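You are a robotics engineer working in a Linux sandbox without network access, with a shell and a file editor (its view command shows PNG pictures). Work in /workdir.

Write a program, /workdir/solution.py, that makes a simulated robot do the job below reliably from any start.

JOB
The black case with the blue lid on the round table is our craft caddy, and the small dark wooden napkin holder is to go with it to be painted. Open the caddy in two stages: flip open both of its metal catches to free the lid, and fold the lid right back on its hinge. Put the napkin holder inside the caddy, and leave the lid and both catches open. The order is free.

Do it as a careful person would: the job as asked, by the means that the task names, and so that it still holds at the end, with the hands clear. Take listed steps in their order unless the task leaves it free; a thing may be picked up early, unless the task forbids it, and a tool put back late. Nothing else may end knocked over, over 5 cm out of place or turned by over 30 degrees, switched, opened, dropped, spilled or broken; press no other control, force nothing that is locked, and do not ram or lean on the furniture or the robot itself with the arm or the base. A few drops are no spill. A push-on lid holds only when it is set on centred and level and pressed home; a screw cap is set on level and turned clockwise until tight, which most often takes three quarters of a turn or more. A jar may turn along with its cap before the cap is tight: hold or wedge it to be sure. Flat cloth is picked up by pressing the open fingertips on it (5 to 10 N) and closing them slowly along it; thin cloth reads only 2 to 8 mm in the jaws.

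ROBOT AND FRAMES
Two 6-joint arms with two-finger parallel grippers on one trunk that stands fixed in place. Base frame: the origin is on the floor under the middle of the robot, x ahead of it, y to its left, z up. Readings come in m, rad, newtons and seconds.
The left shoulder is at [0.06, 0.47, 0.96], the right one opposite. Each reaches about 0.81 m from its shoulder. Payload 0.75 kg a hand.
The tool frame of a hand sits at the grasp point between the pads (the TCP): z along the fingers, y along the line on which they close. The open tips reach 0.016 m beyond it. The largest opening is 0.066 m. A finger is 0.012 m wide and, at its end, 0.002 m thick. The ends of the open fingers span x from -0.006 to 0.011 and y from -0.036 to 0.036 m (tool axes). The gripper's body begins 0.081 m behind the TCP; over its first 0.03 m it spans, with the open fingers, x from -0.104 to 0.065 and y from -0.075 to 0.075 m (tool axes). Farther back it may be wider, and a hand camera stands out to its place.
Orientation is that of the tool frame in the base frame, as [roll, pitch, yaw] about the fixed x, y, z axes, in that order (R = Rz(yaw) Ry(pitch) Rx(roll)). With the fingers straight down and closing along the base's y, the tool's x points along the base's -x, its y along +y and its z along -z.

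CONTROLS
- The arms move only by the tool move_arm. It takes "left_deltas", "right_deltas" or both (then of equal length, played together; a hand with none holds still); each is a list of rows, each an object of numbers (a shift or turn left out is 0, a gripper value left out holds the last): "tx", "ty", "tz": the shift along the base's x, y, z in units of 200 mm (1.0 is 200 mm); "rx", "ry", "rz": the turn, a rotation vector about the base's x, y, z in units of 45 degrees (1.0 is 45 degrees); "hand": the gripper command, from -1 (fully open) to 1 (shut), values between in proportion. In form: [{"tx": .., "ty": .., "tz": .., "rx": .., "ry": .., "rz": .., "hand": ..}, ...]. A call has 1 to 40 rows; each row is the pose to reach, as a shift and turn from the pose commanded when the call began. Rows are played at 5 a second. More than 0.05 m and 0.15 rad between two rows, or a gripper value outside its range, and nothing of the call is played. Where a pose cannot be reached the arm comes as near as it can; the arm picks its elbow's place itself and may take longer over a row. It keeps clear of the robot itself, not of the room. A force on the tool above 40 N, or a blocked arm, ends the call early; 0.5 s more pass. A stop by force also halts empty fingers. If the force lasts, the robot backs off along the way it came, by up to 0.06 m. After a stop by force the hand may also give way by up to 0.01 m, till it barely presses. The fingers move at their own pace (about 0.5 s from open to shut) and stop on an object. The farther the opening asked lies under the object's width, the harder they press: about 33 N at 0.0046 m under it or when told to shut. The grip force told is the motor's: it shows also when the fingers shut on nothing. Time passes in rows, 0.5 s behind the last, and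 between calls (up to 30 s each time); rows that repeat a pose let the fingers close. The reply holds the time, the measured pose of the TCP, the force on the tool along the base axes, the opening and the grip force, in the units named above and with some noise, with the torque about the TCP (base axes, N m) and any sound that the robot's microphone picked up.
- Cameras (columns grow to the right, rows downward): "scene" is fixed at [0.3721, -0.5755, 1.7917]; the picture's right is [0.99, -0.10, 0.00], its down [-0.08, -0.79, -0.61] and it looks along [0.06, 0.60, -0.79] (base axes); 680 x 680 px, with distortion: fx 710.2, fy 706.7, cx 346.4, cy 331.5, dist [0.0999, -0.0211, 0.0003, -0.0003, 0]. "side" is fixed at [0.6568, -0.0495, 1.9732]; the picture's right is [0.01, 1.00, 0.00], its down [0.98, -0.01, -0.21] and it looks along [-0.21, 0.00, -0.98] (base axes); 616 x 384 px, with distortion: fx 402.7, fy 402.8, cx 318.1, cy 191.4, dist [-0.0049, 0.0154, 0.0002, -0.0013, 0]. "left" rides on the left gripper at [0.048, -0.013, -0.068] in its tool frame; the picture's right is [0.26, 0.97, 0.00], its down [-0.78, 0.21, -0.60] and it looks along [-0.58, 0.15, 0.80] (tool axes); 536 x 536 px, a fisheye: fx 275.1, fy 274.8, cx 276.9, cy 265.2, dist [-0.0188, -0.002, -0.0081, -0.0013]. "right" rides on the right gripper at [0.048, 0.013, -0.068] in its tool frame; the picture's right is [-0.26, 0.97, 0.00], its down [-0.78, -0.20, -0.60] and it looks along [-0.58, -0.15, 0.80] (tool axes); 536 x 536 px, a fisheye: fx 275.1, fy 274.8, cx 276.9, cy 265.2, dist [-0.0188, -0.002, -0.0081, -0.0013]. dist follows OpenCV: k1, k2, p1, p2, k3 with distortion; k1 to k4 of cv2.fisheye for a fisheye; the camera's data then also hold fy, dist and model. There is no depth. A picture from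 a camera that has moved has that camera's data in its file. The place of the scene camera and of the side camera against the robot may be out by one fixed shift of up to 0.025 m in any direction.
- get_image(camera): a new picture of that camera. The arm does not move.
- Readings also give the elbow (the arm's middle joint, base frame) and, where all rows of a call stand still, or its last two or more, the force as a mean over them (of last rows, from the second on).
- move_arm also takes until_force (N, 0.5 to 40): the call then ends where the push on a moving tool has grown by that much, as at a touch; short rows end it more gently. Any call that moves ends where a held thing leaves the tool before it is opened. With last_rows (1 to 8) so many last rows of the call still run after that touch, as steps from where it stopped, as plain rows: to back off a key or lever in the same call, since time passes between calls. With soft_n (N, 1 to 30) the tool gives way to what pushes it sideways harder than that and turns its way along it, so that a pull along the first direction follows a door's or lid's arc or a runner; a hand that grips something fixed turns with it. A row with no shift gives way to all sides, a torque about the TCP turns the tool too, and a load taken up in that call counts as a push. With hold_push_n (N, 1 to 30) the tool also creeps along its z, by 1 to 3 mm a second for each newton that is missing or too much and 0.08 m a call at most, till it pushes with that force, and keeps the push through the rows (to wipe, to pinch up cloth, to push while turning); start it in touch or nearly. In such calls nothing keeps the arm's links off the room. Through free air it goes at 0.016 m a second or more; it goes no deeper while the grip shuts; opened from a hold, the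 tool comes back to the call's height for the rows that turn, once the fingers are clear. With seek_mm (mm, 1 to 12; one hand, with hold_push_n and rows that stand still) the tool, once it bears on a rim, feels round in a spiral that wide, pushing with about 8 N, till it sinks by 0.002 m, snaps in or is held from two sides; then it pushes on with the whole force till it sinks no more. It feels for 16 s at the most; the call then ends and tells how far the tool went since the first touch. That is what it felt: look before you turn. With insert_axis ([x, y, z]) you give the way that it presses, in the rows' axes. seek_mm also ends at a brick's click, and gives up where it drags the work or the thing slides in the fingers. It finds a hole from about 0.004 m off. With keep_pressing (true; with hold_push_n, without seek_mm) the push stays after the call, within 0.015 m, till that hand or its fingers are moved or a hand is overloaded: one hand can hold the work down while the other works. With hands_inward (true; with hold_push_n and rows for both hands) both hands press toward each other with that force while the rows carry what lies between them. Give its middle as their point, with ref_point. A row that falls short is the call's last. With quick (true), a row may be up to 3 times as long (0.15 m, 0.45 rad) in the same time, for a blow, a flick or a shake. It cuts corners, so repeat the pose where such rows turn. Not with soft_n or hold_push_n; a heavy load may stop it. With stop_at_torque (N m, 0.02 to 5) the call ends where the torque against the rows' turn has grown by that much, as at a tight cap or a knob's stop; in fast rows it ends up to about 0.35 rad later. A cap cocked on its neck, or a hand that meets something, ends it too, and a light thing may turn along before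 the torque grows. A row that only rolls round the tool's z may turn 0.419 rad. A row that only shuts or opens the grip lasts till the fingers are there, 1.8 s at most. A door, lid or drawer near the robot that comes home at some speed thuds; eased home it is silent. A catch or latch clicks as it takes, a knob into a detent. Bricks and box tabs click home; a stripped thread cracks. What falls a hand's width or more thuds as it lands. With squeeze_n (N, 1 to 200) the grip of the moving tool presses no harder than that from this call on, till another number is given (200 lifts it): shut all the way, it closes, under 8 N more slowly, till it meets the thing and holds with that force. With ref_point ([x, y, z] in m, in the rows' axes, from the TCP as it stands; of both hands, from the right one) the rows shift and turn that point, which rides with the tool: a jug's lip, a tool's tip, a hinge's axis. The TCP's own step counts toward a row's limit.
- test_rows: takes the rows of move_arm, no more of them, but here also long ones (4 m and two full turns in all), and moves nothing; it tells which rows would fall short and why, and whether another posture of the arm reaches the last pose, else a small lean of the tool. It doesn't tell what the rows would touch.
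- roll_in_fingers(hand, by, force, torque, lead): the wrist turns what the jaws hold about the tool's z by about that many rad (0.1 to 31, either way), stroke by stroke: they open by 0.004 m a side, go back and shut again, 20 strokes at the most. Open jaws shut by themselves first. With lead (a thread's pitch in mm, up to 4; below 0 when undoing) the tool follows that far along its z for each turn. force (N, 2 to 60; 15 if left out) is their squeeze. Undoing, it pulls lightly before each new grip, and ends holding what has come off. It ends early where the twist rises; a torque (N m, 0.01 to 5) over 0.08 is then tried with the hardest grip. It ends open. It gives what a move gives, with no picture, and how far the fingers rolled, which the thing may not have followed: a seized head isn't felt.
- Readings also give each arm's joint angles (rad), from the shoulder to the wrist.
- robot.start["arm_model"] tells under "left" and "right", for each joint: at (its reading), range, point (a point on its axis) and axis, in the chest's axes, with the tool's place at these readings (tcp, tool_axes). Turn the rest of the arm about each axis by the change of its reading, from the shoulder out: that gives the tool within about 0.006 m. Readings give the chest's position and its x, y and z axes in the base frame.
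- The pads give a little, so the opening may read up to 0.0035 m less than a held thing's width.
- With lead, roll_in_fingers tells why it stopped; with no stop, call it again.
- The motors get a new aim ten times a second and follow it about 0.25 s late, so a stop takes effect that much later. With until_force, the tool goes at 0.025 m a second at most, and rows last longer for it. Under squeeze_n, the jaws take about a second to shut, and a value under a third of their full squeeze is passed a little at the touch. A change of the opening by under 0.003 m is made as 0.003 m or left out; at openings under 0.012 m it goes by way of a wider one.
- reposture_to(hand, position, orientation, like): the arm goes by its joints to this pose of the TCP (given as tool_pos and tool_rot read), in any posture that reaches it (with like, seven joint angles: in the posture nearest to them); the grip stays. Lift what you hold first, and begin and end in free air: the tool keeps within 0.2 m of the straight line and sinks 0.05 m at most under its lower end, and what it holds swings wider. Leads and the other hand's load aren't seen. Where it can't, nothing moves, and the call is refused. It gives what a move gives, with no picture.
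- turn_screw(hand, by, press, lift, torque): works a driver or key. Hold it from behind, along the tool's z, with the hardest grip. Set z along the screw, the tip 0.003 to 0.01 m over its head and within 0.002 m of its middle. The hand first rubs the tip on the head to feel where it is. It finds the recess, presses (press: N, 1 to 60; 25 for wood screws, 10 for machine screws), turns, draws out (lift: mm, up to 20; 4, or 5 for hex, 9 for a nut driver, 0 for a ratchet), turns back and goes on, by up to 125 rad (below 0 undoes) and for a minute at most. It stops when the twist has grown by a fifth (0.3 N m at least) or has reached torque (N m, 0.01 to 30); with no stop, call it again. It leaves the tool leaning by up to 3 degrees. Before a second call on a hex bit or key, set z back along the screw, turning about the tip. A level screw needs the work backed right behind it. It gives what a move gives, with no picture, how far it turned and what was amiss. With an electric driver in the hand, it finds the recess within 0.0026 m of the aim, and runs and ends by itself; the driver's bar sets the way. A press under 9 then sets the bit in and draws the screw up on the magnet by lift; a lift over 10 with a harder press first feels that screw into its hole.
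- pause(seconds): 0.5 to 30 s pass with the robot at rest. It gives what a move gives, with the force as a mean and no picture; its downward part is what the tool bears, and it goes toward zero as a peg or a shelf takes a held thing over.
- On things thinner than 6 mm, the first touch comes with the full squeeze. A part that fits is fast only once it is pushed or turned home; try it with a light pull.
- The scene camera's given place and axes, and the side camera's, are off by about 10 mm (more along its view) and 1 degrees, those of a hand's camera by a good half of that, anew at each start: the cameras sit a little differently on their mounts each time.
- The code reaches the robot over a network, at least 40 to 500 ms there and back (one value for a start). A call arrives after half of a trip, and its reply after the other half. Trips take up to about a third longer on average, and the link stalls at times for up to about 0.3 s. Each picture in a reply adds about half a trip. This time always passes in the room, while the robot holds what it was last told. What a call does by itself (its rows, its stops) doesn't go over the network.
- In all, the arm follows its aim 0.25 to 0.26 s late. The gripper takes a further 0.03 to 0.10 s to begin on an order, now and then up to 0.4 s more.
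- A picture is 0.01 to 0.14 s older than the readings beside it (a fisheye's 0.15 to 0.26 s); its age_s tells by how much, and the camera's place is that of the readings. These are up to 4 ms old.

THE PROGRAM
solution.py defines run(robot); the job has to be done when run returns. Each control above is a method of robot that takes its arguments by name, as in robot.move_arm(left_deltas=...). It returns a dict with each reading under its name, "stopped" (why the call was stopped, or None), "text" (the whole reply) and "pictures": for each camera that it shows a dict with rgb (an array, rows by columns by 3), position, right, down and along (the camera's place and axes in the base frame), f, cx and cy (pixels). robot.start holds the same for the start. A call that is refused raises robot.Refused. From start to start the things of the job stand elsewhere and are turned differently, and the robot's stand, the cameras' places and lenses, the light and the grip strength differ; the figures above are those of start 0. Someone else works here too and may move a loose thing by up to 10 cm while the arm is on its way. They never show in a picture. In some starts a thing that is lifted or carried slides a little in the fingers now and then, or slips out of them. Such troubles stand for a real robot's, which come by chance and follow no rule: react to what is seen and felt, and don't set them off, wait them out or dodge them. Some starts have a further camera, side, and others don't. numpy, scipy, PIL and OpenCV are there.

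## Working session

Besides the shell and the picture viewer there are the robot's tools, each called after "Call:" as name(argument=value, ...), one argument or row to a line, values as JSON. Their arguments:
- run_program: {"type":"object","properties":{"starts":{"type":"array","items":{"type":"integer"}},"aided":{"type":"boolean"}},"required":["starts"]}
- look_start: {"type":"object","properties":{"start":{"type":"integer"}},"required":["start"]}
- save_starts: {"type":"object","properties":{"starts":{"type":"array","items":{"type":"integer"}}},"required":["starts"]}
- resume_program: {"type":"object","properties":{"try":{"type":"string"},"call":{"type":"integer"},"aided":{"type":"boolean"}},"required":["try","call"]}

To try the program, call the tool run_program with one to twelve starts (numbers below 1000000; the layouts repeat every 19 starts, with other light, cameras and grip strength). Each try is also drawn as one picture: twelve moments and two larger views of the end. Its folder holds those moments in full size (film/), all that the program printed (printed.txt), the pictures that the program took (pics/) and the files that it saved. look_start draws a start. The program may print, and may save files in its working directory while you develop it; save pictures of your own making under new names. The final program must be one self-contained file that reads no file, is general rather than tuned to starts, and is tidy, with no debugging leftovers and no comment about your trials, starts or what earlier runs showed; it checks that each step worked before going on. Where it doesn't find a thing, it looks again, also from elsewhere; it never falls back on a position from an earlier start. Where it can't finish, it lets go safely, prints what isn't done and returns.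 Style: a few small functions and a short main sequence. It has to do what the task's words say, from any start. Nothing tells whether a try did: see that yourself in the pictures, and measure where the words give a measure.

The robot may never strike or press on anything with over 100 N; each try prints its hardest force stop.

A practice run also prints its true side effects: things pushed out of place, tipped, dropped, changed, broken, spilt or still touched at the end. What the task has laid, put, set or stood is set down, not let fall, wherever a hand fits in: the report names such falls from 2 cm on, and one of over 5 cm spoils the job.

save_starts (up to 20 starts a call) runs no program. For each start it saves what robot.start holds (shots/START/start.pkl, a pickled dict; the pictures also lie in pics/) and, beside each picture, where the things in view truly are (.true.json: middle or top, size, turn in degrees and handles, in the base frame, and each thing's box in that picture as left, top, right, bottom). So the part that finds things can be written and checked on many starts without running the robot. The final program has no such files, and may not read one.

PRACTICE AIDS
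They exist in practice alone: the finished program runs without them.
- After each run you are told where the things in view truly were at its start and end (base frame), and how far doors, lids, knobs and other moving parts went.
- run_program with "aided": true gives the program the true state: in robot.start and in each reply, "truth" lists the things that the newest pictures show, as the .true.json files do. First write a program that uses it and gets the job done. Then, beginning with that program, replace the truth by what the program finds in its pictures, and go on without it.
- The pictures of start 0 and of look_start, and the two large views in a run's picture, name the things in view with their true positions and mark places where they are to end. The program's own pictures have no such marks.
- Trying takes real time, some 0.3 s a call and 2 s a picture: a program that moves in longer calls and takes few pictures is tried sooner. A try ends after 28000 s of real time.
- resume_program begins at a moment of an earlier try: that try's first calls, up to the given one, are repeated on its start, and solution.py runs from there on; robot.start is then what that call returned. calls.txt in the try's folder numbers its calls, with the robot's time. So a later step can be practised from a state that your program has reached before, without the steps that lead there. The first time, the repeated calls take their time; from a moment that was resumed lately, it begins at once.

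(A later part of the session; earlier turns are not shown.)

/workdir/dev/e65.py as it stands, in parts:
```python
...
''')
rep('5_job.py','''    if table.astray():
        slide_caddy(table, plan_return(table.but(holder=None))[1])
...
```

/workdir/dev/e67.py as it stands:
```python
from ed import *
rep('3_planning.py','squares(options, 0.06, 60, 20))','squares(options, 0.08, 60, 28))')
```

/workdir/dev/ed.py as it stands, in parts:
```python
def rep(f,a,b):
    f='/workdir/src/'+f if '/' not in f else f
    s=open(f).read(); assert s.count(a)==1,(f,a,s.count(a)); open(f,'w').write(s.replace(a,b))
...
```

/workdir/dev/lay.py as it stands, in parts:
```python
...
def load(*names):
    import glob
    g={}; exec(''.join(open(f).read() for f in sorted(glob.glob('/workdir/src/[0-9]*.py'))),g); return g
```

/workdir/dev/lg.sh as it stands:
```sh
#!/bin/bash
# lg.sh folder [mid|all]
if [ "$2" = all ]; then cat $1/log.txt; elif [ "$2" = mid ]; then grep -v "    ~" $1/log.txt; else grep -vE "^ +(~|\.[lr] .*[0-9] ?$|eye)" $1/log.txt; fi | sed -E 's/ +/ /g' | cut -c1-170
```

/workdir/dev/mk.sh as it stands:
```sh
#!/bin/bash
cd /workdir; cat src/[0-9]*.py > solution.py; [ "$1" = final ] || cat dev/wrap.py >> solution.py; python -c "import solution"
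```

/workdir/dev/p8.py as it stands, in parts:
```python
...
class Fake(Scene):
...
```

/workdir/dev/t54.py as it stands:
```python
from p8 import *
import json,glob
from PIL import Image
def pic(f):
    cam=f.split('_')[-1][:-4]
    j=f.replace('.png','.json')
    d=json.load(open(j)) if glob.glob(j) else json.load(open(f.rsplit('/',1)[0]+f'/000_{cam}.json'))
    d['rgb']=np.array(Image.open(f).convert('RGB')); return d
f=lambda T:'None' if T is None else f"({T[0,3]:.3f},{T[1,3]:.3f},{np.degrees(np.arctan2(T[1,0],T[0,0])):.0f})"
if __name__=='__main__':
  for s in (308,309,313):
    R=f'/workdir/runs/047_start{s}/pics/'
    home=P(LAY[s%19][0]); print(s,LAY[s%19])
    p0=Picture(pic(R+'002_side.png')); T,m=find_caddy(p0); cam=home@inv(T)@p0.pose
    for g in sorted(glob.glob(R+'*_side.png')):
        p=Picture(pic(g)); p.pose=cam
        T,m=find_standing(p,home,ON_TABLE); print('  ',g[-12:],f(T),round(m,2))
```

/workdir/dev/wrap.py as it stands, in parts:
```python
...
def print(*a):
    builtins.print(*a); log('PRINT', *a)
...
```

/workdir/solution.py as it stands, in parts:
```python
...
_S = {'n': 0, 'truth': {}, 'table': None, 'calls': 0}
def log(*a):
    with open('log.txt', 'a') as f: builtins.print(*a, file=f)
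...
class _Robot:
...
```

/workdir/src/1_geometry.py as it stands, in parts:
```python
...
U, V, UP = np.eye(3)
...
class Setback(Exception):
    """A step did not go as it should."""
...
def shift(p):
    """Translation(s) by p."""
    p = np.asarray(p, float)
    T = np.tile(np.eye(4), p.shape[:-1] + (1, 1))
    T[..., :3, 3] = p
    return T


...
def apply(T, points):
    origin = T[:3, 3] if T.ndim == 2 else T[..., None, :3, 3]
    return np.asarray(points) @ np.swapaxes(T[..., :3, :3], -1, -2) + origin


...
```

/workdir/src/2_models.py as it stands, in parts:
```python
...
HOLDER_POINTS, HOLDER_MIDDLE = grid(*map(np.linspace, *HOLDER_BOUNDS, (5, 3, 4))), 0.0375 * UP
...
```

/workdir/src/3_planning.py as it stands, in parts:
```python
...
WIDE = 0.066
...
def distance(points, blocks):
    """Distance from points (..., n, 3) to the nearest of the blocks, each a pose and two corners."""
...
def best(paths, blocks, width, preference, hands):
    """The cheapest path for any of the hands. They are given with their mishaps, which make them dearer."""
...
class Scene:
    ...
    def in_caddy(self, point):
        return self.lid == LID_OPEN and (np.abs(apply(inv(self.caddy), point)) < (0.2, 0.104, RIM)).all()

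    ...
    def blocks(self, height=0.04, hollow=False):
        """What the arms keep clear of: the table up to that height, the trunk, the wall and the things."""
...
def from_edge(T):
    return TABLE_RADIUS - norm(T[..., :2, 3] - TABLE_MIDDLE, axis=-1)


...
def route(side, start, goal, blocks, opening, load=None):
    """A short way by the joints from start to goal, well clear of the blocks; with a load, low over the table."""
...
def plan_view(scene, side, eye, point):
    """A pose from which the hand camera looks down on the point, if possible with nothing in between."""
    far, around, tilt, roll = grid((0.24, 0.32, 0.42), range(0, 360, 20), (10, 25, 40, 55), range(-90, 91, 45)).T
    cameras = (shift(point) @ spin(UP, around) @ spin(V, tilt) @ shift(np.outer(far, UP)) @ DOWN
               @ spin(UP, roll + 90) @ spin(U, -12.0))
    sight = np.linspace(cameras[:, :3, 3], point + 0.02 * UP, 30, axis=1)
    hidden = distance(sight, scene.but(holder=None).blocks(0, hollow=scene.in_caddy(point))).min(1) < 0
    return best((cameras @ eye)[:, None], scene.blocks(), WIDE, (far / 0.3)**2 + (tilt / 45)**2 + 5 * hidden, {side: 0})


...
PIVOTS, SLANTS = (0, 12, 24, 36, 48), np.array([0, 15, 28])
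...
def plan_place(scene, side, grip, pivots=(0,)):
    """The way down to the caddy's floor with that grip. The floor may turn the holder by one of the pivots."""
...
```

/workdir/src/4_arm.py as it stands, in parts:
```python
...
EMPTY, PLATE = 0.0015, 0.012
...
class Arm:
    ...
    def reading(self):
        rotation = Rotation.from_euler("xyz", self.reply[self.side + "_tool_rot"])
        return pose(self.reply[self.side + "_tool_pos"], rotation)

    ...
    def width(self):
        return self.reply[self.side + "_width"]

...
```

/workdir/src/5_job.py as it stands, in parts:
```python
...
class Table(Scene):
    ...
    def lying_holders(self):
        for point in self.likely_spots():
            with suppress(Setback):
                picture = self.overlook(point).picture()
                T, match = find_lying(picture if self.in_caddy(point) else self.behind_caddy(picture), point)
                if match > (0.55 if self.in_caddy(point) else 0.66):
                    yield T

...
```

Call:
run_program(
  starts=[397,416,333,334,335,336,337,338,339,344,345,347],
)

```text
start 397: the program ran to its end; ended at 348 s after 147 calls; force stops 0; side effects: none; picture: runs/051_start397/film.png
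truly, at the start (base frame, m): left catch of the tool box middle [0.684, 0.144, 0.987], turned to -0.0 degrees (shut 0.0, open 95.0); right catch of the tool box middle [0.462, 0.111, 0.987], turned to -0.0 degrees (shut 0.0, open 95.0); tool box lid middle [0.589, 0.018, 0.997], turned to -0.0 degrees (shut 0.0, open 105.0); napkin holder middle [0.491, 0.253, 0.867], turned 178.0 degrees; tool box middle [0.589, 0.017, 0.891], turned -172.0 degrees; blue reel of thread middle [0.5, -0.429, 0.85], turned 90.0 degrees; table window left curtain middle [0.603, 0.716, 1.288], slid to 0.0 (shut 0.0, open 0.2)
truly, at the end (base frame, m): left catch of the tool box middle [0.697, 0.184, 0.93], turned to 95.0 degrees (shut 0.0, open 95.0); right catch of the tool box middle [0.473, 0.186, 0.93], turned to 95.0 degrees (shut 0.0, open 95.0); tool box lid middle [0.583, -0.154, 1.047], turned to 105.0 degrees (shut 0.0, open 105.0); napkin holder middle [0.542, 0.023, 0.871], turned 167.0 degrees; tool box middle [0.584, 0.021, 0.891], turned 180.0 degrees; table window left curtain middle [0.603, 0.716, 1.288], slid to 0.0 (shut 0.0, open 0.2)
truly, parts that move: left catch of the tool box turns from 0 (shut) to 95 (open) degrees: -0 at the start, -0 to 95 on the way, 95 at the end; right catch of the tool box turns from 0 (shut) to 95 (open) degrees: -0 at the start, -0 to 95 on the way, 95 at the end; tool box lid turns from 0 (shut) to 105 (open) degrees: -0 at the start, -0 to 105 on the way, 105 at the end; table window left curtain slides from 0 (shut) to 200 (open) mm: 0 at the start, 0 to 0 on the way, 0 at the end

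start 416: the program ran to its end; ended at 377 s after 148 calls; force stops 0; side effects: none; picture: runs/051_start416/film.png
truly, at the start (base frame, m): left catch of the tool box middle [0.684, 0.144, 0.987], turned to -0.0 degrees (shut 0.0, open 95.0); right catch of the tool box middle [0.462, 0.111, 0.987], turned to -0.0 degrees (shut 0.0, open 95.0); tool box lid middle [0.589, 0.018, 0.997], turned to -0.0 degrees (shut 0.0, open 105.0); napkin holder middle [0.491, 0.253, 0.867], turned 178.0 degrees; tool box middle [0.589, 0.017, 0.891], turned -172.0 degrees; blue reel of thread middle [0.5, -0.429, 0.85], turned 90.0 degrees; table window left curtain middle [0.603, 0.716, 1.288], slid to 0.0 (shut 0.0, open 0.2)
truly, at the end (base frame, m): left catch of the tool box middle [0.646, 0.174, 0.93], turned to 95.0 degrees (shut 0.0, open 95.0); right catch of the tool box middle [0.426, 0.136, 0.93], turned to 95.0 degrees (shut 0.0, open 95.0); tool box lid middle [0.593, -0.179, 1.047], turned to 105.0 degrees (shut 0.0, open 105.0); napkin holder middle [0.555, -0.009, 0.871], turned 25.0 degrees; tool box middle [0.564, -0.007, 0.891], turned -170.0 degrees; table window left curtain middle [0.603, 0.716, 1.288], slid to 0.0 (shut 0.0, open 0.2)
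truly, parts that move: left catch of the tool box turns from 0 (shut) to 95 (open) degrees: -0 at the start, -0 to 95 on the way, 95 at the end; right catch of the tool box turns from 0 (shut) to 95 (open) degrees: -0 at the start, -0 to 95 on the way, 95 at the end; tool box lid turns from 0 (shut) to 105 (open) degrees: -0 at the start, -0 to 105 on the way, 105 at the end; table window left curtain slides from 0 (shut) to 200 (open) mm: 0 at the start, 0 to 0 on the way, 0 at the end

start 333: the program ran to its end; ended at 377 s after 144 calls; force stops 0; side effects: none; picture: runs/051_start333/film.png
truly, at the start (base frame, m): left catch of the tool box middle [0.45, -0.17, 0.987], turned to -0.0 degrees (shut 0.0, open 95.0); right catch of the tool box middle [0.674, -0.163, 0.987], turned to -0.0 degrees (shut 0.0, open 95.0); tool box lid middle [0.558, -0.056, 0.997], turned to -0.0 degrees (shut 0.0, open 105.0); napkin holder middle [0.529, 0.391, 0.867], turned -44.0 degrees; tool box middle [0.558, -0.055, 0.891], turned 2.0 degrees; blue reel of thread middle [0.468, -0.3, 0.85], turned 90.0 degrees
truly, at the end (base frame, m): left catch of the tool box middle [0.429, -0.237, 0.93], turned to 95.0 degrees (shut 0.0, open 95.0); right catch of the tool box middle [0.653, -0.23, 0.93], turned to 95.0 degrees (shut 0.0, open 95.0); tool box lid middle [0.529, 0.105, 1.047], turned to 105.0 degrees (shut 0.0, open 105.0); napkin holder middle [0.615, -0.045, 0.871], turned -178.0 degrees; tool box middle [0.535, -0.069, 0.891], turned 2.0 degrees
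truly, parts that move: left catch of the tool box turns from 0 (shut) to 95 (open) degrees: -0 at the start, -0 to 95 on the way, 95 at the end; right catch of the tool box turns from 0 (shut) to 95 (open) degrees: -0 at the start, -0 to 95 on the way, 95 at the end; tool box lid turns from 0 (shut) to 105 (open) degrees: -0 at the start, -0 to 105 on the way, 105 at the end

start 334: the program ran to its end; ended at 316 s after 148 calls; force stops 1, the hardest at 42 N; side effects: none; picture: runs/051_start334/film.png
truly, at the start (base frame, m): left catch of the tool box middle [0.526, 0.053, 0.987], turned to -0.0 degrees (shut 0.0, open 95.0); right catch of the tool box middle [0.364, -0.102, 0.987], turned to -0.0 degrees (shut 0.0, open 95.0); tool box lid middle [0.521, -0.104, 0.997], turned to -0.0 degrees (shut 0.0, open 105.0); napkin holder middle [0.541, 0.234, 0.867], turned -49.0 degrees; tool box middle [0.522, -0.105, 0.891], turned -136.0 degrees; blue reel of thread middle [0.5, -0.469, 0.85], turned 90.0 degrees
truly, at the end (base frame, m): left catch of the tool box middle [0.525, 0.095, 0.93], turned to 95.0 degrees (shut 0.0, open 95.0); right catch of the tool box middle [0.338, -0.029, 0.93], turned to 95.0 degrees (shut 0.0, open 95.0); tool box lid middle [0.619, -0.249, 1.047], turned to 105.0 degrees (shut 0.0, open 105.0); napkin holder middle [0.588, -0.057, 0.871], turned -131.0 degrees; tool box middle [0.523, -0.104, 0.891], turned -146.0 degrees
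truly, parts that move: left catch of the tool box turns from 0 (shut) to 95 (open) degrees: -0 at the start, -0 to 95 on the way, 95 at the end; right catch of the tool box turns from 0 (shut) to 95 (open) degrees: -0 at the start, -0 to 95 on the way, 95 at the end; tool box lid turns from 0 (shut) to 105 (open) degrees: -0 at the start, -0 to 105 on the way, 105 at the end

start 335: the program ran to its end; ended at 230 s after 101 calls; force stops 0; side effects: none; picture: runs/051_start335/film.png
truly, at the start (base frame, m): left catch of the tool box middle [0.412, 0.116, 0.987], turned to -0.0 degrees (shut 0.0, open 95.0); right catch of the tool box middle [0.369, -0.104, 0.987], turned to -0.0 degrees (shut 0.0, open 95.0); tool box lid middle [0.499, -0.016, 0.997], turned to -0.0 degrees (shut 0.0, open 105.0); napkin holder middle [0.484, 0.289, 0.867], turned 15.0 degrees; tool box middle [0.5, -0.016, 0.891], turned -101.0 degrees; blue reel of thread middle [0.461, -0.4, 0.85], turned 90.0 degrees
truly, at the end (base frame, m): left catch of the tool box middle [0.374, 0.126, 0.93], turned to 95.0 degrees (shut 0.0, open 95.0); right catch of the tool box middle [0.33, -0.094, 0.93], turned to 95.0 degrees (shut 0.0, open 95.0); tool box lid middle [0.684, -0.051, 1.047], turned to 105.0 degrees (shut 0.0, open 105.0); napkin holder middle [0.531, -0.023, 0.871], turned -73.0 degrees; tool box middle [0.513, -0.016, 0.891], turned -101.0 degrees
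truly, parts that move: left catch of the tool box turns from 0 (shut) to 95 (open) degrees: -0 at the start, -0 to 95 on the way, 95 at the end; right catch of the tool box turns from 0 (shut) to 95 (open) degrees: -0 at the start, -0 to 95 on the way, 95 at the end; tool box lid turns from 0 (shut) to 105 (open) degrees: -0 at the start, -0 to 105 on the way, 105 at the end

start 336: the program ran to its end; ended at 1599 s after 312 calls; force stops 0; side effects: napkin holder on the floor; picture: runs/051_start336/film.png
truly, at the start (base frame, m): left catch of the tool box middle [0.384, 0.051, 0.987], turned to -0.0 degrees (shut 0.0, open 95.0); right catch of the tool box middle [0.508, -0.136, 0.987], turned to -0.0 degrees (shut 0.0, open 95.0); tool box lid middle [0.538, 0.018, 0.997], turned to -0.0 degrees (shut 0.0, open 105.0); napkin holder middle [0.569, 0.329, 0.867], turned 118.0 degrees; tool box middle [0.539, 0.019, 0.891], turned -56.0 degrees; blue reel of thread middle [0.5, -0.325, 0.85], turned 90.0 degrees
truly, at the end (base frame, m): left catch of the tool box middle [0.323, 0.065, 0.93], turned to 95.0 degrees (shut 0.0, open 95.0); right catch of the tool box middle [0.402, -0.144, 0.93], turned to 95.0 degrees (shut 0.0, open 95.0); tool box lid middle [0.679, 0.08, 1.047], turned to 105.0 degrees (shut 0.0, open 105.0); napkin holder middle [0.235, -0.874, 0.025], turned 27.0 degrees; tool box middle [0.516, 0.019, 0.891], turned -69.0 degrees
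truly, parts that move: left catch of the tool box turns from 0 (shut) to 95 (open) degrees: -0 at the start, -0 to 95 on the way, 95 at the end; right catch of the tool box turns from 0 (shut) to 95 (open) degrees: -0 at the start, -0 to 95 on the way, 95 at the end; tool box lid turns from 0 (shut) to 105 (open) degrees: -0 at the start, -0 to 105 on the way, 105 at the end; table window left curtain slides from 0 (shut) to 200 (open) mm: 0 at the start, 0 to 0 on the way, 0 at the end
Setback: the napkin holder slipped out of the fingers.
Setback: the napkin holder is not to be seen.
Setback: the napkin holder is not to be seen.
Setback: the napkin holder is not to be seen.
Setback: the napkin holder is not to be seen.
Setback: the napkin holder is not to be seen.
Setback: the napkin holder is not to be seen.
Setback: the napkin holder is not to be seen.
Not done: the napkin holder is not in the caddy.

start 337: the program ran to its end; ended at 335 s after 136 calls; force stops 0; side effects: none; picture: runs/051_start337/film.png
truly, at the start (base frame, m): left catch of the tool box middle [0.395, -0.038, 0.987], turned to -0.0 degrees (shut 0.0, open 95.0); right catch of the tool box middle [0.617, -0.01, 0.987], turned to -0.0 degrees (shut 0.0, open 95.0); tool box lid middle [0.492, 0.086, 0.997], turned to -0.0 degrees (shut 0.0, open 105.0); napkin holder middle [0.573, 0.325, 0.867], turned -168.0 degrees; tool box middle [0.492, 0.087, 0.891], turned 7.0 degrees; blue reel of thread middle [0.5, -0.369, 0.85], turned 90.0 degrees
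truly, at the end (base frame, m): left catch of the tool box middle [0.36, -0.059, 0.93], turned to 95.0 degrees (shut 0.0, open 95.0); right catch of the tool box middle [0.582, -0.09, 0.93], turned to 95.0 degrees (shut 0.0, open 95.0); tool box lid middle [0.518, 0.261, 1.047], turned to 105.0 degrees (shut 0.0, open 105.0); napkin holder middle [0.379, 0.084, 0.871], turned 173.0 degrees; tool box middle [0.494, 0.088, 0.891], turned -8.0 degrees
truly, parts that move: left catch of the tool box turns from 0 (shut) to 95 (open) degrees: -0 at the start, -0 to 95 on the way, 95 at the end; right catch of the tool box turns from 0 (shut) to 95 (open) degrees: -0 at the start, -0 to 95 on the way, 95 at the end; tool box lid turns from 0 (shut) to 105 (open) degrees: -0 at the start, -0 to 105 on the way, 105 at the end

start 338: the program ran to its end; ended at 234 s after 109 calls; force stops 0; side effects: none; picture: runs/051_start338/film.png
truly, at the start (base frame, m): left catch of the tool box middle [0.52, -0.121, 0.987], turned to -0.0 degrees (shut 0.0, open 95.0); right catch of the tool box middle [0.533, -0.345, 0.987], turned to -0.0 degrees (shut 0.0, open 95.0); tool box lid middle [0.637, -0.226, 0.997], turned to -0.0 degrees (shut 0.0, open 105.0); napkin holder middle [0.423, 0.143, 0.867], turned 110.0 degrees; tool box middle [0.638, -0.226, 0.891], turned -87.0 degrees; blue reel of thread middle [0.5, -0.564, 0.85], turned 90.0 degrees; table window left curtain middle [0.603, 0.716, 1.288], slid to 0.0 (shut 0.0, open 0.2)
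truly, at the end (base frame, m): left catch of the tool box middle [0.472, -0.124, 0.93], turned to 95.0 degrees (shut 0.0, open 95.0); right catch of the tool box middle [0.487, -0.347, 0.93], turned to 95.0 degrees (shut 0.0, open 95.0); tool box lid middle [0.817, -0.213, 1.047], turned to 105.0 degrees (shut 0.0, open 105.0); napkin holder middle [0.666, -0.223, 0.871], turned 63.0 degrees; tool box middle [0.643, -0.225, 0.891], turned -86.0 degrees; table window left curtain middle [0.603, 0.716, 1.288], slid to 0.0 (shut 0.0, open 0.2)
truly, parts that move: left catch of the tool box turns from 0 (shut) to 95 (open) degrees: -0 at the start, -0 to 95 on the way, 95 at the end; right catch of the tool box turns from 0 (shut) to 95 (open) degrees: -0 at the start, -0 to 95 on the way, 95 at the end; tool box lid turns from 0 (shut) to 105 (open) degrees: -0 at the start, -0 to 105 on the way, 105 at the end; table window left curtain slides from 0 (shut) to 200 (open) mm: 0 at the start, 0 to 0 on the way, 0 at the end

start 339: the program ran to its end; ended at 373 s after 149 calls; force stops 1, the hardest at 40 N; side effects: none; picture: runs/051_start339/film.png
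truly, at the start (base frame, m): left catch of the tool box middle [0.601, -0.047, 0.987], turned to -0.0 degrees (shut 0.0, open 95.0); right catch of the tool box middle [0.378, -0.056, 0.987], turned to -0.0 degrees (shut 0.0, open 95.0); tool box lid middle [0.494, -0.162, 0.997], turned to -0.0 degrees (shut 0.0, open 105.0); napkin holder middle [0.548, 0.33, 0.867], turned 4.0 degrees; tool box middle [0.494, -0.163, 0.891], turned -178.0 degrees; blue reel of thread middle [0.5, -0.415, 0.85], turned 90.0 degrees
truly, at the end (base frame, m): left catch of the tool box middle [0.601, 0.0, 0.93], turned to 95.0 degrees (shut 0.0, open 95.0); right catch of the tool box middle [0.377, -0.008, 0.93], turned to 95.0 degrees (shut 0.0, open 95.0); tool box lid middle [0.501, -0.343, 1.047], turned to 105.0 degrees (shut 0.0, open 105.0); napkin holder middle [0.502, -0.191, 0.871], turned -179.0 degrees; tool box middle [0.495, -0.168, 0.891], turned -178.0 degrees
truly, parts that move: left catch of the tool box turns from 0 (shut) to 95 (open) degrees: -0 at the start, -0 to 95 on the way, 95 at the end; right catch of the tool box turns from 0 (shut) to 95 (open) degrees: -0 at the start, -0 to 95 on the way, 95 at the end; tool box lid turns from 0 (shut) to 105 (open) degrees: -0 at the start, -0 to 105 on the way, 105 at the end

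start 344: the program ran to its end; ended at 384 s after 173 calls; force stops 0; side effects: none; picture: runs/051_start344/film.png
truly, at the start (base frame, m): left catch of the tool box middle [0.562, 0.134, 0.987], turned to -0.0 degrees (shut 0.0, open 95.0); right catch of the tool box middle [0.352, 0.055, 0.987], turned to -0.0 degrees (shut 0.0, open 95.0); tool box lid middle [0.496, -0.009, 0.997], turned to -0.0 degrees (shut 0.0, open 105.0); napkin holder middle [0.516, 0.269, 0.867], turned -104.0 degrees; tool box middle [0.496, -0.01, 0.891], turned -159.0 degrees; blue reel of thread middle [0.5, -0.378, 0.85], turned 90.0 degrees
truly, at the end (base frame, m): left catch of the tool box middle [0.52, 0.186, 0.93], turned to 95.0 degrees (shut 0.0, open 95.0); right catch of the tool box middle [0.309, 0.11, 0.93], turned to 95.0 degrees (shut 0.0, open 95.0); tool box lid middle [0.53, -0.171, 1.047], turned to 105.0 degrees (shut 0.0, open 105.0); napkin holder middle [0.479, -0.025, 0.871], turned -10.0 degrees; tool box middle [0.471, -0.006, 0.891], turned -160.0 degrees
truly, parts that move: left catch of the tool box turns from 0 (shut) to 95 (open) degrees: -0 at the start, -0 to 95 on the way, 95 at the end; right catch of the tool box turns from 0 (shut) to 95 (open) degrees: -0 at the start, -0 to 95 on the way, 95 at the end; tool box lid turns from 0 (shut) to 105 (open) degrees: -0 at the start, -0 to 105 on the way, 105 at the end
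Setback: a catch stays shut.
Setback: the lid isn't right back.

start 345: the program ran to its end; ended at 357 s after 135 calls; force stops 0; side effects: none; picture: runs/051_start345/film.png
truly, at the start (base frame, m): left catch of the tool box middle [0.504, -0.229, 0.987], turned to -0.0 degrees (shut 0.0, open 95.0); right catch of the tool box middle [0.723, -0.277, 0.987], turned to -0.0 degrees (shut 0.0, open 95.0); tool box lid middle [0.637, -0.145, 0.997], turned to -0.0 degrees (shut 0.0, open 105.0); napkin holder middle [0.549, 0.182, 0.867], turned -88.0 degrees; tool box middle [0.637, -0.144, 0.891], turned -12.0 degrees
truly, at the end (base frame, m): left catch of the tool box middle [0.473, -0.294, 0.93], turned to 95.0 degrees (shut 0.0, open 95.0); right catch of the tool box middle [0.692, -0.341, 0.93], turned to 95.0 degrees (shut 0.0, open 95.0); tool box lid middle [0.653, 0.014, 1.047], turned to 105.0 degrees (shut 0.0, open 105.0); napkin holder middle [0.536, -0.096, 0.871], turned -179.0 degrees; tool box middle [0.616, -0.157, 0.891], turned -12.0 degrees
truly, parts that move: left catch of the tool box turns from 0 (shut) to 95 (open) degrees: -0 at the start, -0 to 95 on the way, 95 at the end; right catch of the tool box turns from 0 (shut) to 95 (open) degrees: -0 at the start, -0 to 95 on the way, 95 at the end; tool box lid turns from 0 (shut) to 105 (open) degrees: -0 at the start, -0 to 105 on the way, 105 at the end

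start 347: the program ran to its end; ended at 306 s after 135 calls; force stops 0; side effects: none; picture: runs/051_start347/film.png
truly, at the start (base frame, m): left catch of the tool box middle [0.622, 0.175, 0.987], turned to -0.0 degrees (shut 0.0, open 95.0); right catch of the tool box middle [0.399, 0.158, 0.987], turned to -0.0 degrees (shut 0.0, open 95.0); tool box lid middle [0.519, 0.056, 0.997], turned to -0.0 degrees (shut 0.0, open 105.0); napkin holder middle [0.48, 0.302, 0.867], turned 37.0 degrees; tool box middle [0.519, 0.055, 0.891], turned -176.0 degrees; blue reel of thread middle [0.464, -0.4, 0.85], turned 90.0 degrees
truly, at the end (base frame, m): left catch of the tool box middle [0.625, 0.198, 0.93], turned to 95.0 degrees (shut 0.0, open 95.0); right catch of the tool box middle [0.401, 0.213, 0.93], turned to 95.0 degrees (shut 0.0, open 95.0); tool box lid middle [0.49, -0.133, 1.047], turned to 105.0 degrees (shut 0.0, open 105.0); napkin holder middle [0.428, 0.044, 0.871], turned 131.0 degrees; tool box middle [0.502, 0.042, 0.891], turned 176.0 degrees
truly, parts that move: left catch of the tool box turns from 0 (shut) to 95 (open) degrees: -0 at the start, -0 to 95 on the way, 95 at the end; right catch of the tool box turns from 0 (shut) to 95 (open) degrees: -0 at the start, -0 to 95 on the way, 95 at the end; tool box lid turns from 0 (shut) to 105 (open) degrees: -0 at the start, -0 to 105 on the way, 105 at the end
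```

```bash
cd /workdir/dev; ./lg.sh /workdir/runs/051_start336 all | awk '/== pick_holder/,/slipped/' | grep -v "~err" | cut -c1-110; ls /workdir/runs/051_start336 | grep -E "state|held" | tr '\n' ' '; echo; ./lg.sh /workdir/runs/051_start344 mid | grep -B22 "lid isn't" | cut -c1-100
```

```text
== pick_holder #108
 pick 0.6 left -30
 ~route l legs 1 gap min 43 ends 77 43
 .l #109 n13 tip[-319 128 139] F[1 0 6] w66.0 d0.501 
 nearby #110 m0.89 [5.4 3.2 1.5] [0.3 0.2 1.2] 
 .l #111 n4 tip[-326 132 92] F[17 0 -1] w39.8 d0.448 
 .l #112 n2 tip[-323 126 90] F[18 2 -2] w39.8 d0.443 
 .l #113 n4 tip[-300 131 54] F[-11 1 3] w39.8 d0.446 
 .l #114 n4 tip[-293 128 37] F[2 0 6] w21.9 d0.444 
 .l #115 n3 tip[-294 128 37] F[4 0 7] w6.2 d0.444 
 lift 0.7 [ 0. 20. 30.]
 .l #116 n5 tip[-313 136 66] F[ 2 -1 -11] w6.2 d0.452 
 held #117 m0.80 tilt 2 tip [20 22 36] was [20 21 38] turn 2 [564 347 896] 
 plan the inside of the caddy left cost 0.3 z [ 0.53 0. -0.85] d0.540
 ~route l legs 4 gap min 31 ends 40 31
 > heard: thud
PRINT Setback: the napkin holder slipped out of the fingers.
held117.pkl ov117_held.jpg state013.pkl state028.pkl state041.pkl state050.pkl state051.pkl state066.pkl state076.pkl state097.pkl state106.pkl state116.pkl state118.pkl state147.pkl state174.pkl state202.pkl state229.pkl state256.pkl state283.pkl 
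 track m0.86 (0.487,0.011,-158) away 27 
 pick 6.2 left -45
 plan the lid right cost 1.0 z [-0.64 -0.16 -0.75] d0.530
 .r #100 n5 tip[ 63 22 235] F[ 0 1 -8] w50.3 d0.506 
 .r #101 n9 tip[ 82 12 246] F[ 3 3 -6] w65.9 d0.511 
 register r #103 m0.71 new[3 1 0][-0. -0.1 -0.4] z[-0.7 1.2 -0.5 0.5 -2.2 -2.5]
== swing_by_handle #103
 .r #104 n3 tip[ 51 5 216] F[-7 -8 -2] w50.0 d0.515 
 .r #105 n2 tip[ 53 5 215] F[ 0 -2 3] w50.0 d0.516 
 .r #106 n6 tip[ 29 -2 185] F[-12 -15 -1] w50.0 d0.523 
 .r #107 n2 tip[ 29 -3 185] F[ 3 7 12] w49.8 d0.523 
 pressed 4 above 1.9 tip[ 29 -3 185] F[ 3 7 12];
 .r #108 n3 tip[ 27 1 182] F[ 4 4 12] w22.3 d0.522 
 .r #109 n4 tip[ 30 10 194] F[18 22 -2] w22.3 d0.513 
 .r #110 n18 tip[ 32 153 240] F[-1 0 7] w21.6 d0.418 
 > heard: click
 .r #111 n3 tip[ 31 157 236] F[2 1 5] w44.7 d0.417 
 .r #112 n11 tip[ 60 228 203] F[15 3 -5] w44.7 d0.397 
 .r #113 n5 tip[ 89 274 198] F[14 2 -5] w44.7 d0.386 
 .r #114 n33 tip[377 364 454] F[ 3 -1 -10] w65.7 d0.515 
 lid 0.0 
 track m0.90 (0.485,0.007,-158) away 28 
PRINT Setback: the lid isn't right back.
```

```bash
cd /workdir/dev && cat > t61.py <<'EOF'
from t54 import *
import pickle
R='/workdir/runs/051_start336/'
d,arms=pickle.load(open(R+'state116.pkl','rb'))
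t=Fake(); vars(t).update(d)
lens,pose_,cover,tool,T,_=pickle.load(open(R+'held117.pkl','rb')); load=inv(tool)@T
pl=plan_place(t,'left',inv(load),PIVOTS); C=inv(t.caddy)
way=route('left',tool,pl.path[0],t.blocks(0),0,load)
for W in way[::3]:
    H=W@load; print((1000*apply(C@H,HOLDER_MIDDLE)).round(), (1000*apply(H,HOLDER_MIDDLE)).round(),'tilt',round(np.degrees(np.arccos(H[2,2]))), 'gap',round(1000*distance(apply(H,HOLDER_POINTS),t.blocks(-1)).min()),'edge',round(1000*from_edge(H)))
d,arms=pickle.load(open(R+'state118.pkl','rb')); print('aim after',arms['left']['aim'][:3,3], arms['left']['aim_known'])
EOF
./py t61.py; sed -n 117,121p /workdir/runs/051_start336/calls.txt; ./lg.sh /workdir/runs/051_start336 mid | grep -A8 "slipped"; ls /workdir/runs/051_start336/pics | grep png | awk -F_ '$1>125 && $1<140' | tr '\n' ' '
```

```text
[-296.  155.   78.] [559. 347. 908.] tilt 1 gap 44 edge 123
[-300.  139.  116.] [543. 345. 946.] tilt 1 gap 48 edge 112
[-307.  121.  151.] [523. 345. 981.] tilt 1 gap 54 edge 98
[-315.  100.  184.] [ 500.  346. 1014.] tilt 1 gap 66 edge 81
[-317.   82.  207.] [ 483.  341. 1037.] tilt 1 gap 70 edge 71
[-301.   74.  215.] [ 481.  324. 1045.] tilt 1 gap 56 edge 80
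[-285.   66.  223.] [ 478.  307. 1053.] tilt 1 gap 46 edge 88
[-270.   56.  231.] [ 474.  289. 1061.] tilt 1 gap 44 edge 95
[-250.   46.  235.] [ 471.  267. 1065.] tilt 1 gap 49 edge 105
[-219.   32.  231.] [ 468.  233. 1061.] tilt 1 gap 62 edge 121
[-188.   15.  227.] [ 463.  198. 1057.] tilt 1 gap 66 edge 133
[-158.   -5.  222.] [ 454.  163. 1052.] tilt 0 gap 62 edge 140
[-130.  -17.  219.] [ 452.  133. 1049.] tilt 0 gap 58 edge 149
[-107.   -5.  214.] [ 470.  115. 1044.] tilt 0 gap 54 edge 172
[-85.   5. 207.] [ 487.   97. 1037.] tilt 0 gap 47 edge 194
[-64.  14. 199.] [ 503.   80. 1029.] tilt 0 gap 38 edge 214
aim after [0.44922066 0.12807264 1.06487312] True
117 263.8 s get_image
118 270.5 s move_arm
119 270.6 s get_image
120 273.6 s move_arm
121 275.1 s reposture_to
PRINT Setback: the napkin holder slipped out of the fingers.
 track m0.88 (0.510,0.015,-71) away 23 
 .l #120 n9 tip[-507 156 163] F[17 8 0] w0.0 d0.479 
 .l #122 n21 tip[-111 9 158] F[-8 6 2] w65.8 d0.503 
 fallen #123 m0.27 at [484 91 834] [387 99 901] [-0. -0. -1.] 
 .l #124 n30 tip[-507 -71 455] F[ 3 1 -3] w65.8 d0.518 
 .r #125 n34 tip[ 94 -16 152] F[-17 -12 -4] w66.0 d0.528 
 .r #126 n2 tip[ 92 -16 157] F[11 6 -3] w66.0 d0.528 
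 fallen #127 m0.50 at [537 -60 834] [ 541 -103 900] [-0. 0. -1.] 
127_left.png 135_left.png 137_scene.png 
```

```bash
cd /workdir/dev && sed -n '/def play/,/^$/p' ../src_044/4_arm.py | tail -12; R=/workdir/runs/051_start336; ls $R/film; ./py mont.py /tmp/m1.png 3 520 $R/pics/135_left.png $R/pics/137_scene.png $(ls $R/film/* | sed -n 3p); grep -l "slipped" /workdir/runs/*/printed.txt
```

```text
                *(T - self.aim)[:3, 3] / 0.2, *rotvec(T @ inv(self.aim)) / (np.pi / 4), 1 - 2 * opening / WIDE])))
                for T, opening in zip(aims[i:i + 40], openings[i:i + 40])]
            self.reply = self.robot.move_arm(**{self.side + "_deltas": rows})
            self.aim, self.opening = aims[i + len(rows) - 1], openings[i + len(rows) - 1]
            if self.load is not None and self.width() < EMPTY:
                self.load = None
                raise Setback("the napkin holder slipped out of the fingers")
            if self.reply["stopped"] or "out of reach" in self.reply["text"]:
                self.aim, self.aim_known = self.reading(), False
                return False
        return True

00_0s.png
01_66s.png
02_124s.png
03_216s.png
04_345s.png
05_505s.png
06_631s.png
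07_877s.png
08_1060s.png
09_1263s.png
10_1459s.png
11_1599s.png
/workdir/runs/028_start36/printed.txt
/workdir/runs/029_start65/printed.txt
/workdir/runs/029_start67/printed.txt
/workdir/runs/029_start68/printed.txt
/workdir/runs/029_start69/printed.txt
/workdir/runs/029_start70/printed.txt
/workdir/runs/029_start71/printed.txt
/workdir/runs/029_start72/printed.txt
/workdir/runs/034_start81/printed.txt
/workdir/runs/038_start119/printed.txt
/workdir/runs/051_start336/printed.txt
```

View /tmp/m1.png

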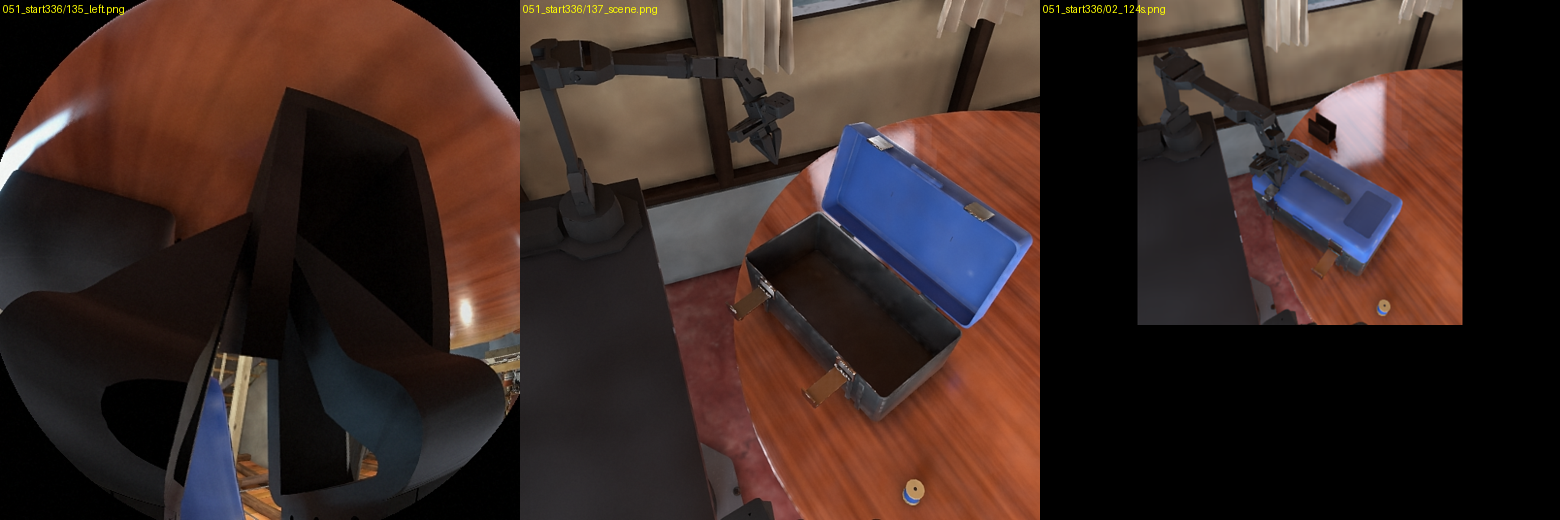

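```bash
cd /workdir/dev && for r in 034_start81 038_start119 028_start36 051_start336; do echo "-- $r"; ./lg.sh /workdir/runs/$r all | grep -B4 -A8 -m1 "slipped" | grep -vE "track|eye" | cut -c1-90; done
```

```text
-- 034_start81
 ~err [-2 1 -3] [ 0.3 0.1 -0.2 -0.1 0. 0.2] [ 0.1 -0.1 0.3 0.1 0.1 0. ]
 held #154 m0.80 tilt 0 tip [-22 -22 37] was [-20 -22 38] turn 0 [478 294 893] [0.479, 0.3
 plan the inside of the caddy left cost 3.5 z [-0.44 0.25 -0.86] d0.583
 ~route l legs 3 gap min 31 ends 35 31
PRINT Setback: the napkin holder slipped out of the fingers.
 ~route l legs 1 gap min -5 ends 86 -5
 .l #157 n18 tip[-138 -422 184] F[18 -6 1] w0.0 d0.446 
 ~err [ 33 260 5] [ 0.3 0.1 -0.2 -0.1 0. 0.2] [ 0.1 -0.1 0.3 0.1 0.1 0. ]
 ~renew [-1 3 -7]
 .l #159 n25 tip[-54 -55 130] F[-14 15 -2] w66.0 d0.536 
 ~err [-1 0 -1] [ 0.2 0.1 0. -0. -0.1 0.1] [ 0.1 -0.1 0. 0. -0. -0.1]
 fallen #160 m0.43 at [574 34 834] [643 99 874] [ 0. 0. -1.] [0.501, 0.281, 0.88]-127.0/90
-- 038_start119
 ~err [-1 1 -4] [-0.3 -0.1 0.1 0.1 -0. -0.1] [-0.3 -0.1 0.1 -0.3 -0.1 -0.3]
 held #114 m0.84 tilt 0 tip [ -5 -22 37] was [-10 -22 38] turn 1 [479 296 892] [0.478, 0.3
 plan the inside of the caddy left cost 3.3 z [-0.14 0.22 -0.97] d0.589
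 ~route l legs 3 gap min 30 ends 30 31
PRINT Setback: the napkin holder slipped out of the fingers.
 ~route l legs 2 gap min -2 ends 45 -2
 .l #117 n23 tip[-157 -464 22] F[22 -2 -4] w0.0 d0.495 
 ~err [ 93 276 -95] [-0.3 -0.1 0.1 0.1 -0. -0.1] [-0.3 -0.1 0.1 -0.3 -0.1 -0.3]
 ~renew [ 2 1 -21]
 .l #119 n37 tip[-53 -55 132] F[-15 13 -2] w65.8 d0.536 
 ~err [ 4 6 -2] [-0.3 -0. -0. 0. 0. 0. ] [-0.3 -0.2 -0. -0.1 -0. -0.1]
 fallen #120 m0.47 at [573 33 834] [657 87 858] [ 0. 0. -1.] [0.481, 0.303, 0.867]40.0/0
-- 028_start36
 held #139 m0.87 tilt 1 tip [-18 -21 37] was [-20 -21 38] turn 1 [490 241 893] [0.49, 0.25
== hand_over #139
 ~route l legs 4 gap min 24 ends 24 38
 > heard: thud, thud
PRINT Setback: the napkin holder slipped out of the fingers.
 holder m0.24 (0.386,0.214,138) z0.830 TRUE 95 94 105 too[0.555, 0.002, 0.891]-156.0/0 nap
 holder m0.28 (0.401,0.289,3) z0.830 TRUE 95 94 105 too[0.555, 0.002, 0.891]-156.0/0 nap[0
 ~route l legs 1 gap min 64 ends 167 66
 > left hand out of reach, approached as far as the arm can: row 7 (row 7: joint 6 at its 
 .l #144 n33 tip[ -31 -213 448] F[-1 -5 -7] w0.0 d0.446 short
 .l #145 n27 tip[-109 -269 292] F[-14 6 -9] w0.0 d0.496 
 ~err [-7 6 24] [-0.1 0.1 -0.1 -0. 0.3 0.1] [-0.1 -0.1 -0.1 -0.2 0.1 -0.1]
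-- 051_start336
 held #117 m0.80 tilt 2 tip [20 22 36] was [20 21 38] turn 2 [564 347 896] 
 plan the inside of the caddy left cost 0.3 z [ 0.53 0. -0.85] d0.540
 ~route l legs 4 gap min 31 ends 40 31
 > heard: thud
PRINT Setback: the napkin holder slipped out of the fingers.
 ~route l legs 2 gap min 25 ends 94 25
 .l #120 n9 tip[-507 156 163] F[17 8 0] w0.0 d0.479 
 ~err [ 37 233 -31] [-0. -0. 0.2 0. -0.2 0. ] [-0.1 -0.2 -0.2 -0. 0. 0.2]
 ~renew [ 3 2 -15]
 .l #122 n21 tip[-111 9 158] F[-8 6 2] w65.8 d0.503 
 ~err [ 1 -3 2] [ 0.1 0. 0.1 -0.1 -0. 0.2] [-0.1 -0.2 -0.2 -0.1 -0.2 -0. ]
 fallen #123 m0.27 at [484 91 834] [387 99 901] [-0. -0. -1.] 
```

```bash
cd /workdir/dev && cat > e68.py <<'EOF'
from ed import *
rep('4_arm.py','''            if self.load is not None and self.width() < EMPTY:
                self.load = None
                raise Setback("the napkin holder slipped out of the fingers")
            if self.reply["stopped"] or "out of reach" in self.reply["text"]:
                self.aim, self.aim_known = self.reading(), False
                return False
''','''            slipped = self.load is not None and self.width() < EMPTY
            if slipped or self.reply["stopped"] or "out of reach" in self.reply["text"]:
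                self.aim, self.aim_known = self.reading(), False
                if slipped:
                    self.load = None
                    raise Setback("the napkin holder slipped out of the fingers")
                return False
''')
rep('3_planning.py','''    return best((cameras @ eye)[:, None], scene.blocks(), WIDE, (far / 0.3)**2 + (tilt / 45)**2 + 5 * hidden, {side: 0})
''','''    with_room_ahead = (cameras @ eye)[:, None] @ shift([0 * UP, 0.04 * UP])
    return best(with_room_ahead, scene.blocks(), WIDE, (far / 0.3)**2 + (tilt / 45)**2 + 5 * hidden, {side: 0})
''')
EOF
./py e68.py; echo empty:; grep -h "fallen" /workdir/runs/051_start336/log.txt | awk '{print $3, ($0 ~ /834\]/)?"c":"t"}' | sort | tr '\n' ' '; echo; echo true:; for d in /workdir/runs/05[01]_*; do [ $d = /workdir/runs/051_start336 ] || grep -h fallen $d/log.txt | awk '{printf "%s ", $3}END{print ""}'; done | sort | tr '\n' '|'
```

```text
empty:
m0.12 t m0.17 t m0.17 t m0.27 c m0.27 c m0.30 c m0.31 c m0.31 t m0.32 c m0.34 c m0.39 t m0.39 t m0.40 t m0.40 t m0.41 c m0.42 t m0.42 t m0.43 c m0.43 c m0.43 t m0.43 t m0.44 c m0.44 t m0.44 t m0.46 t m0.46 t m0.46 t m0.48 t m0.50 c m0.50 c m0.50 t m0.52 c m0.53 t m0.54 c m0.54 t m0.55 t m0.55 t m0.55 t m0.55 t m0.55 t m0.56 t m0.57 t m0.57 t m0.57 t m0.57 t m0.57 t m0.58 t m0.58 t m0.58 t 
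true:
m0.54 m0.78 |m0.56 m0.81 m0.85 |m0.71 |m0.76 |m0.76 |m0.78 |m0.78 |m0.78 |m0.79 |m0.79 |m0.80 |m0.81 |m0.82 |m0.83 |m0.83 |m0.84 |m0.86 |m0.86 |m0.87 |m0.88 |m0.88 |m0.89 |m0.92 |
```

```bash
cd /workdir; for d in runs/03[3-9]_* runs/04*_* runs/05*; do [ -f $d/log.txt ] && grep -q fallen $d/log.txt && ! grep -q slipped $d/log.txt && { grep -h "fallen" $d/log.txt | grep "834\]" | awk '{printf "%s ", $3}'; echo $d; }; done | sort | head -12; grep -h fallen runs/050_start3{28,30}/log.txt runs/051_start3{47,44}/log.txt | cut -c1-90
```

```text
m0.54 m0.78 runs/050_start326
m0.54 m0.85 runs/043_start203
m0.60 runs/043_start212
m0.60 runs/049_start316
m0.63 runs/033_start74
m0.65 runs/033_start79
m0.66 runs/033_start73
m0.66 runs/033_start76
m0.69 runs/033_start78
m0.69 runs/049_start322
m0.70 runs/038_start108
m0.70 runs/048_start309
  fallen #122 m0.88 at [439  75 834] [440  75 873] [-0.  0.  1.] 
  fallen #140 m0.83 at [ 632 -305  834] [ 635 -304  869] [0. 0. 1.] 
  fallen #124 m0.82 at [426  39 834] [427  37 872] [-0. -0.  1.] 
  fallen #161 m0.88 at [495 -12 834] [497 -10 871] [-0.  0.  1.] 
```

```bash
cd /workdir/dev; cat > e69.py <<'EOF'
from ed import *
rep('5_job.py','if match > (0.55 if self.in_caddy(point) else 0.66):','if match > 0.64:')
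EOF
./py e69.py; cd ..; for s in 397 416 333 334 335 337 338 339 344 345 347; do echo -n "$s $(grep track runs/051_start$s/log.txt | tail -1 | awk '{print $2,$5}') | "; done; echo; echo "true: 6 35 27 1 13 2 5 5 25 25 21"; cat dev/drop.py
```

```text
397 m0.83 7 | 416 m0.62 34 | 333 m0.72 27 | 334 m0.74 2 | 335 m0.83 13 | 337 m0.72 2 | 338 m0.85 4 | 339 m0.55 5 | 344 m0.71 26 | 345 m0.83 25 | 347 m0.58 22 | 
true: 6 35 27 1 13 2 5 5 25 25 21

# ======== DEV: let the holder fall once on the way
import random
_D = {'left': None, 'done': False}
_play = Arm.play
def _play_drop(arm, aims, openings):
    if arm.load is not None and not _D['done'] and len(aims) > 8:
        if _D['left'] is None: _D['left'] = random.randint(4, 50)
        k = _D['left']
        if k < len(aims):
            _D['done'] = True
            log('  DROP at', 1000 * (aims[k] @ arm.load)[:3, 3], (aims[k] @ arm.load)[2, :3])
            load, arm.load = arm.load, None
            n = min(len(aims), k + 3)
            _play(arm, list(aims[:n]) + [aims[n - 1]], list(openings[:k]) + [0.016] * (n + 1 - k))
            arm.load = load
            return _play(arm, [arm.aim] * 3, [0] * 3)
        _D['left'] -= len(aims)
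    return _play(arm, aims, openings)
Arm.play = _play_drop
```

```bash
cd /workdir; cat > dev/drop2.py <<'EOF'


# ======== DEV: end a carrying call early with the holder let go, as a real slip does
import random
_D = {'done': False}
_getattr = _Robot.__getattr__
def _getattr2(s, k):
    call = _getattr(s, k)
    if k != 'move_arm': return call
    def cut(**kw):
        (key, rows), = kw.items(); t = _S['table']; arm = t.arms[key[:-7]]
        if arm.load is not None and not _D['done'] and len(rows) > 12:
            _D['done'] = True; n = random.randint(2, 6); log('  DROP row', n)
            rows = rows[:n] + [dict(rows[n - 1], hand=h) for h in (0.5, 0.5, 0.5, 0.5)] + [dict(rows[n - 1], tz=rows[n - 1]['tz'] + 0.15, hand=h) for h in (0.5, 0.5, 0.5, 1, 1, 1)]
        return call(**{key: rows})
    return cut
_Robot.__getattr__ = _getattr2
EOF
dev/mk.sh && cat dev/drop2.py >> solution.py && python -c "import solution" && echo ok
```

```text
ok
```

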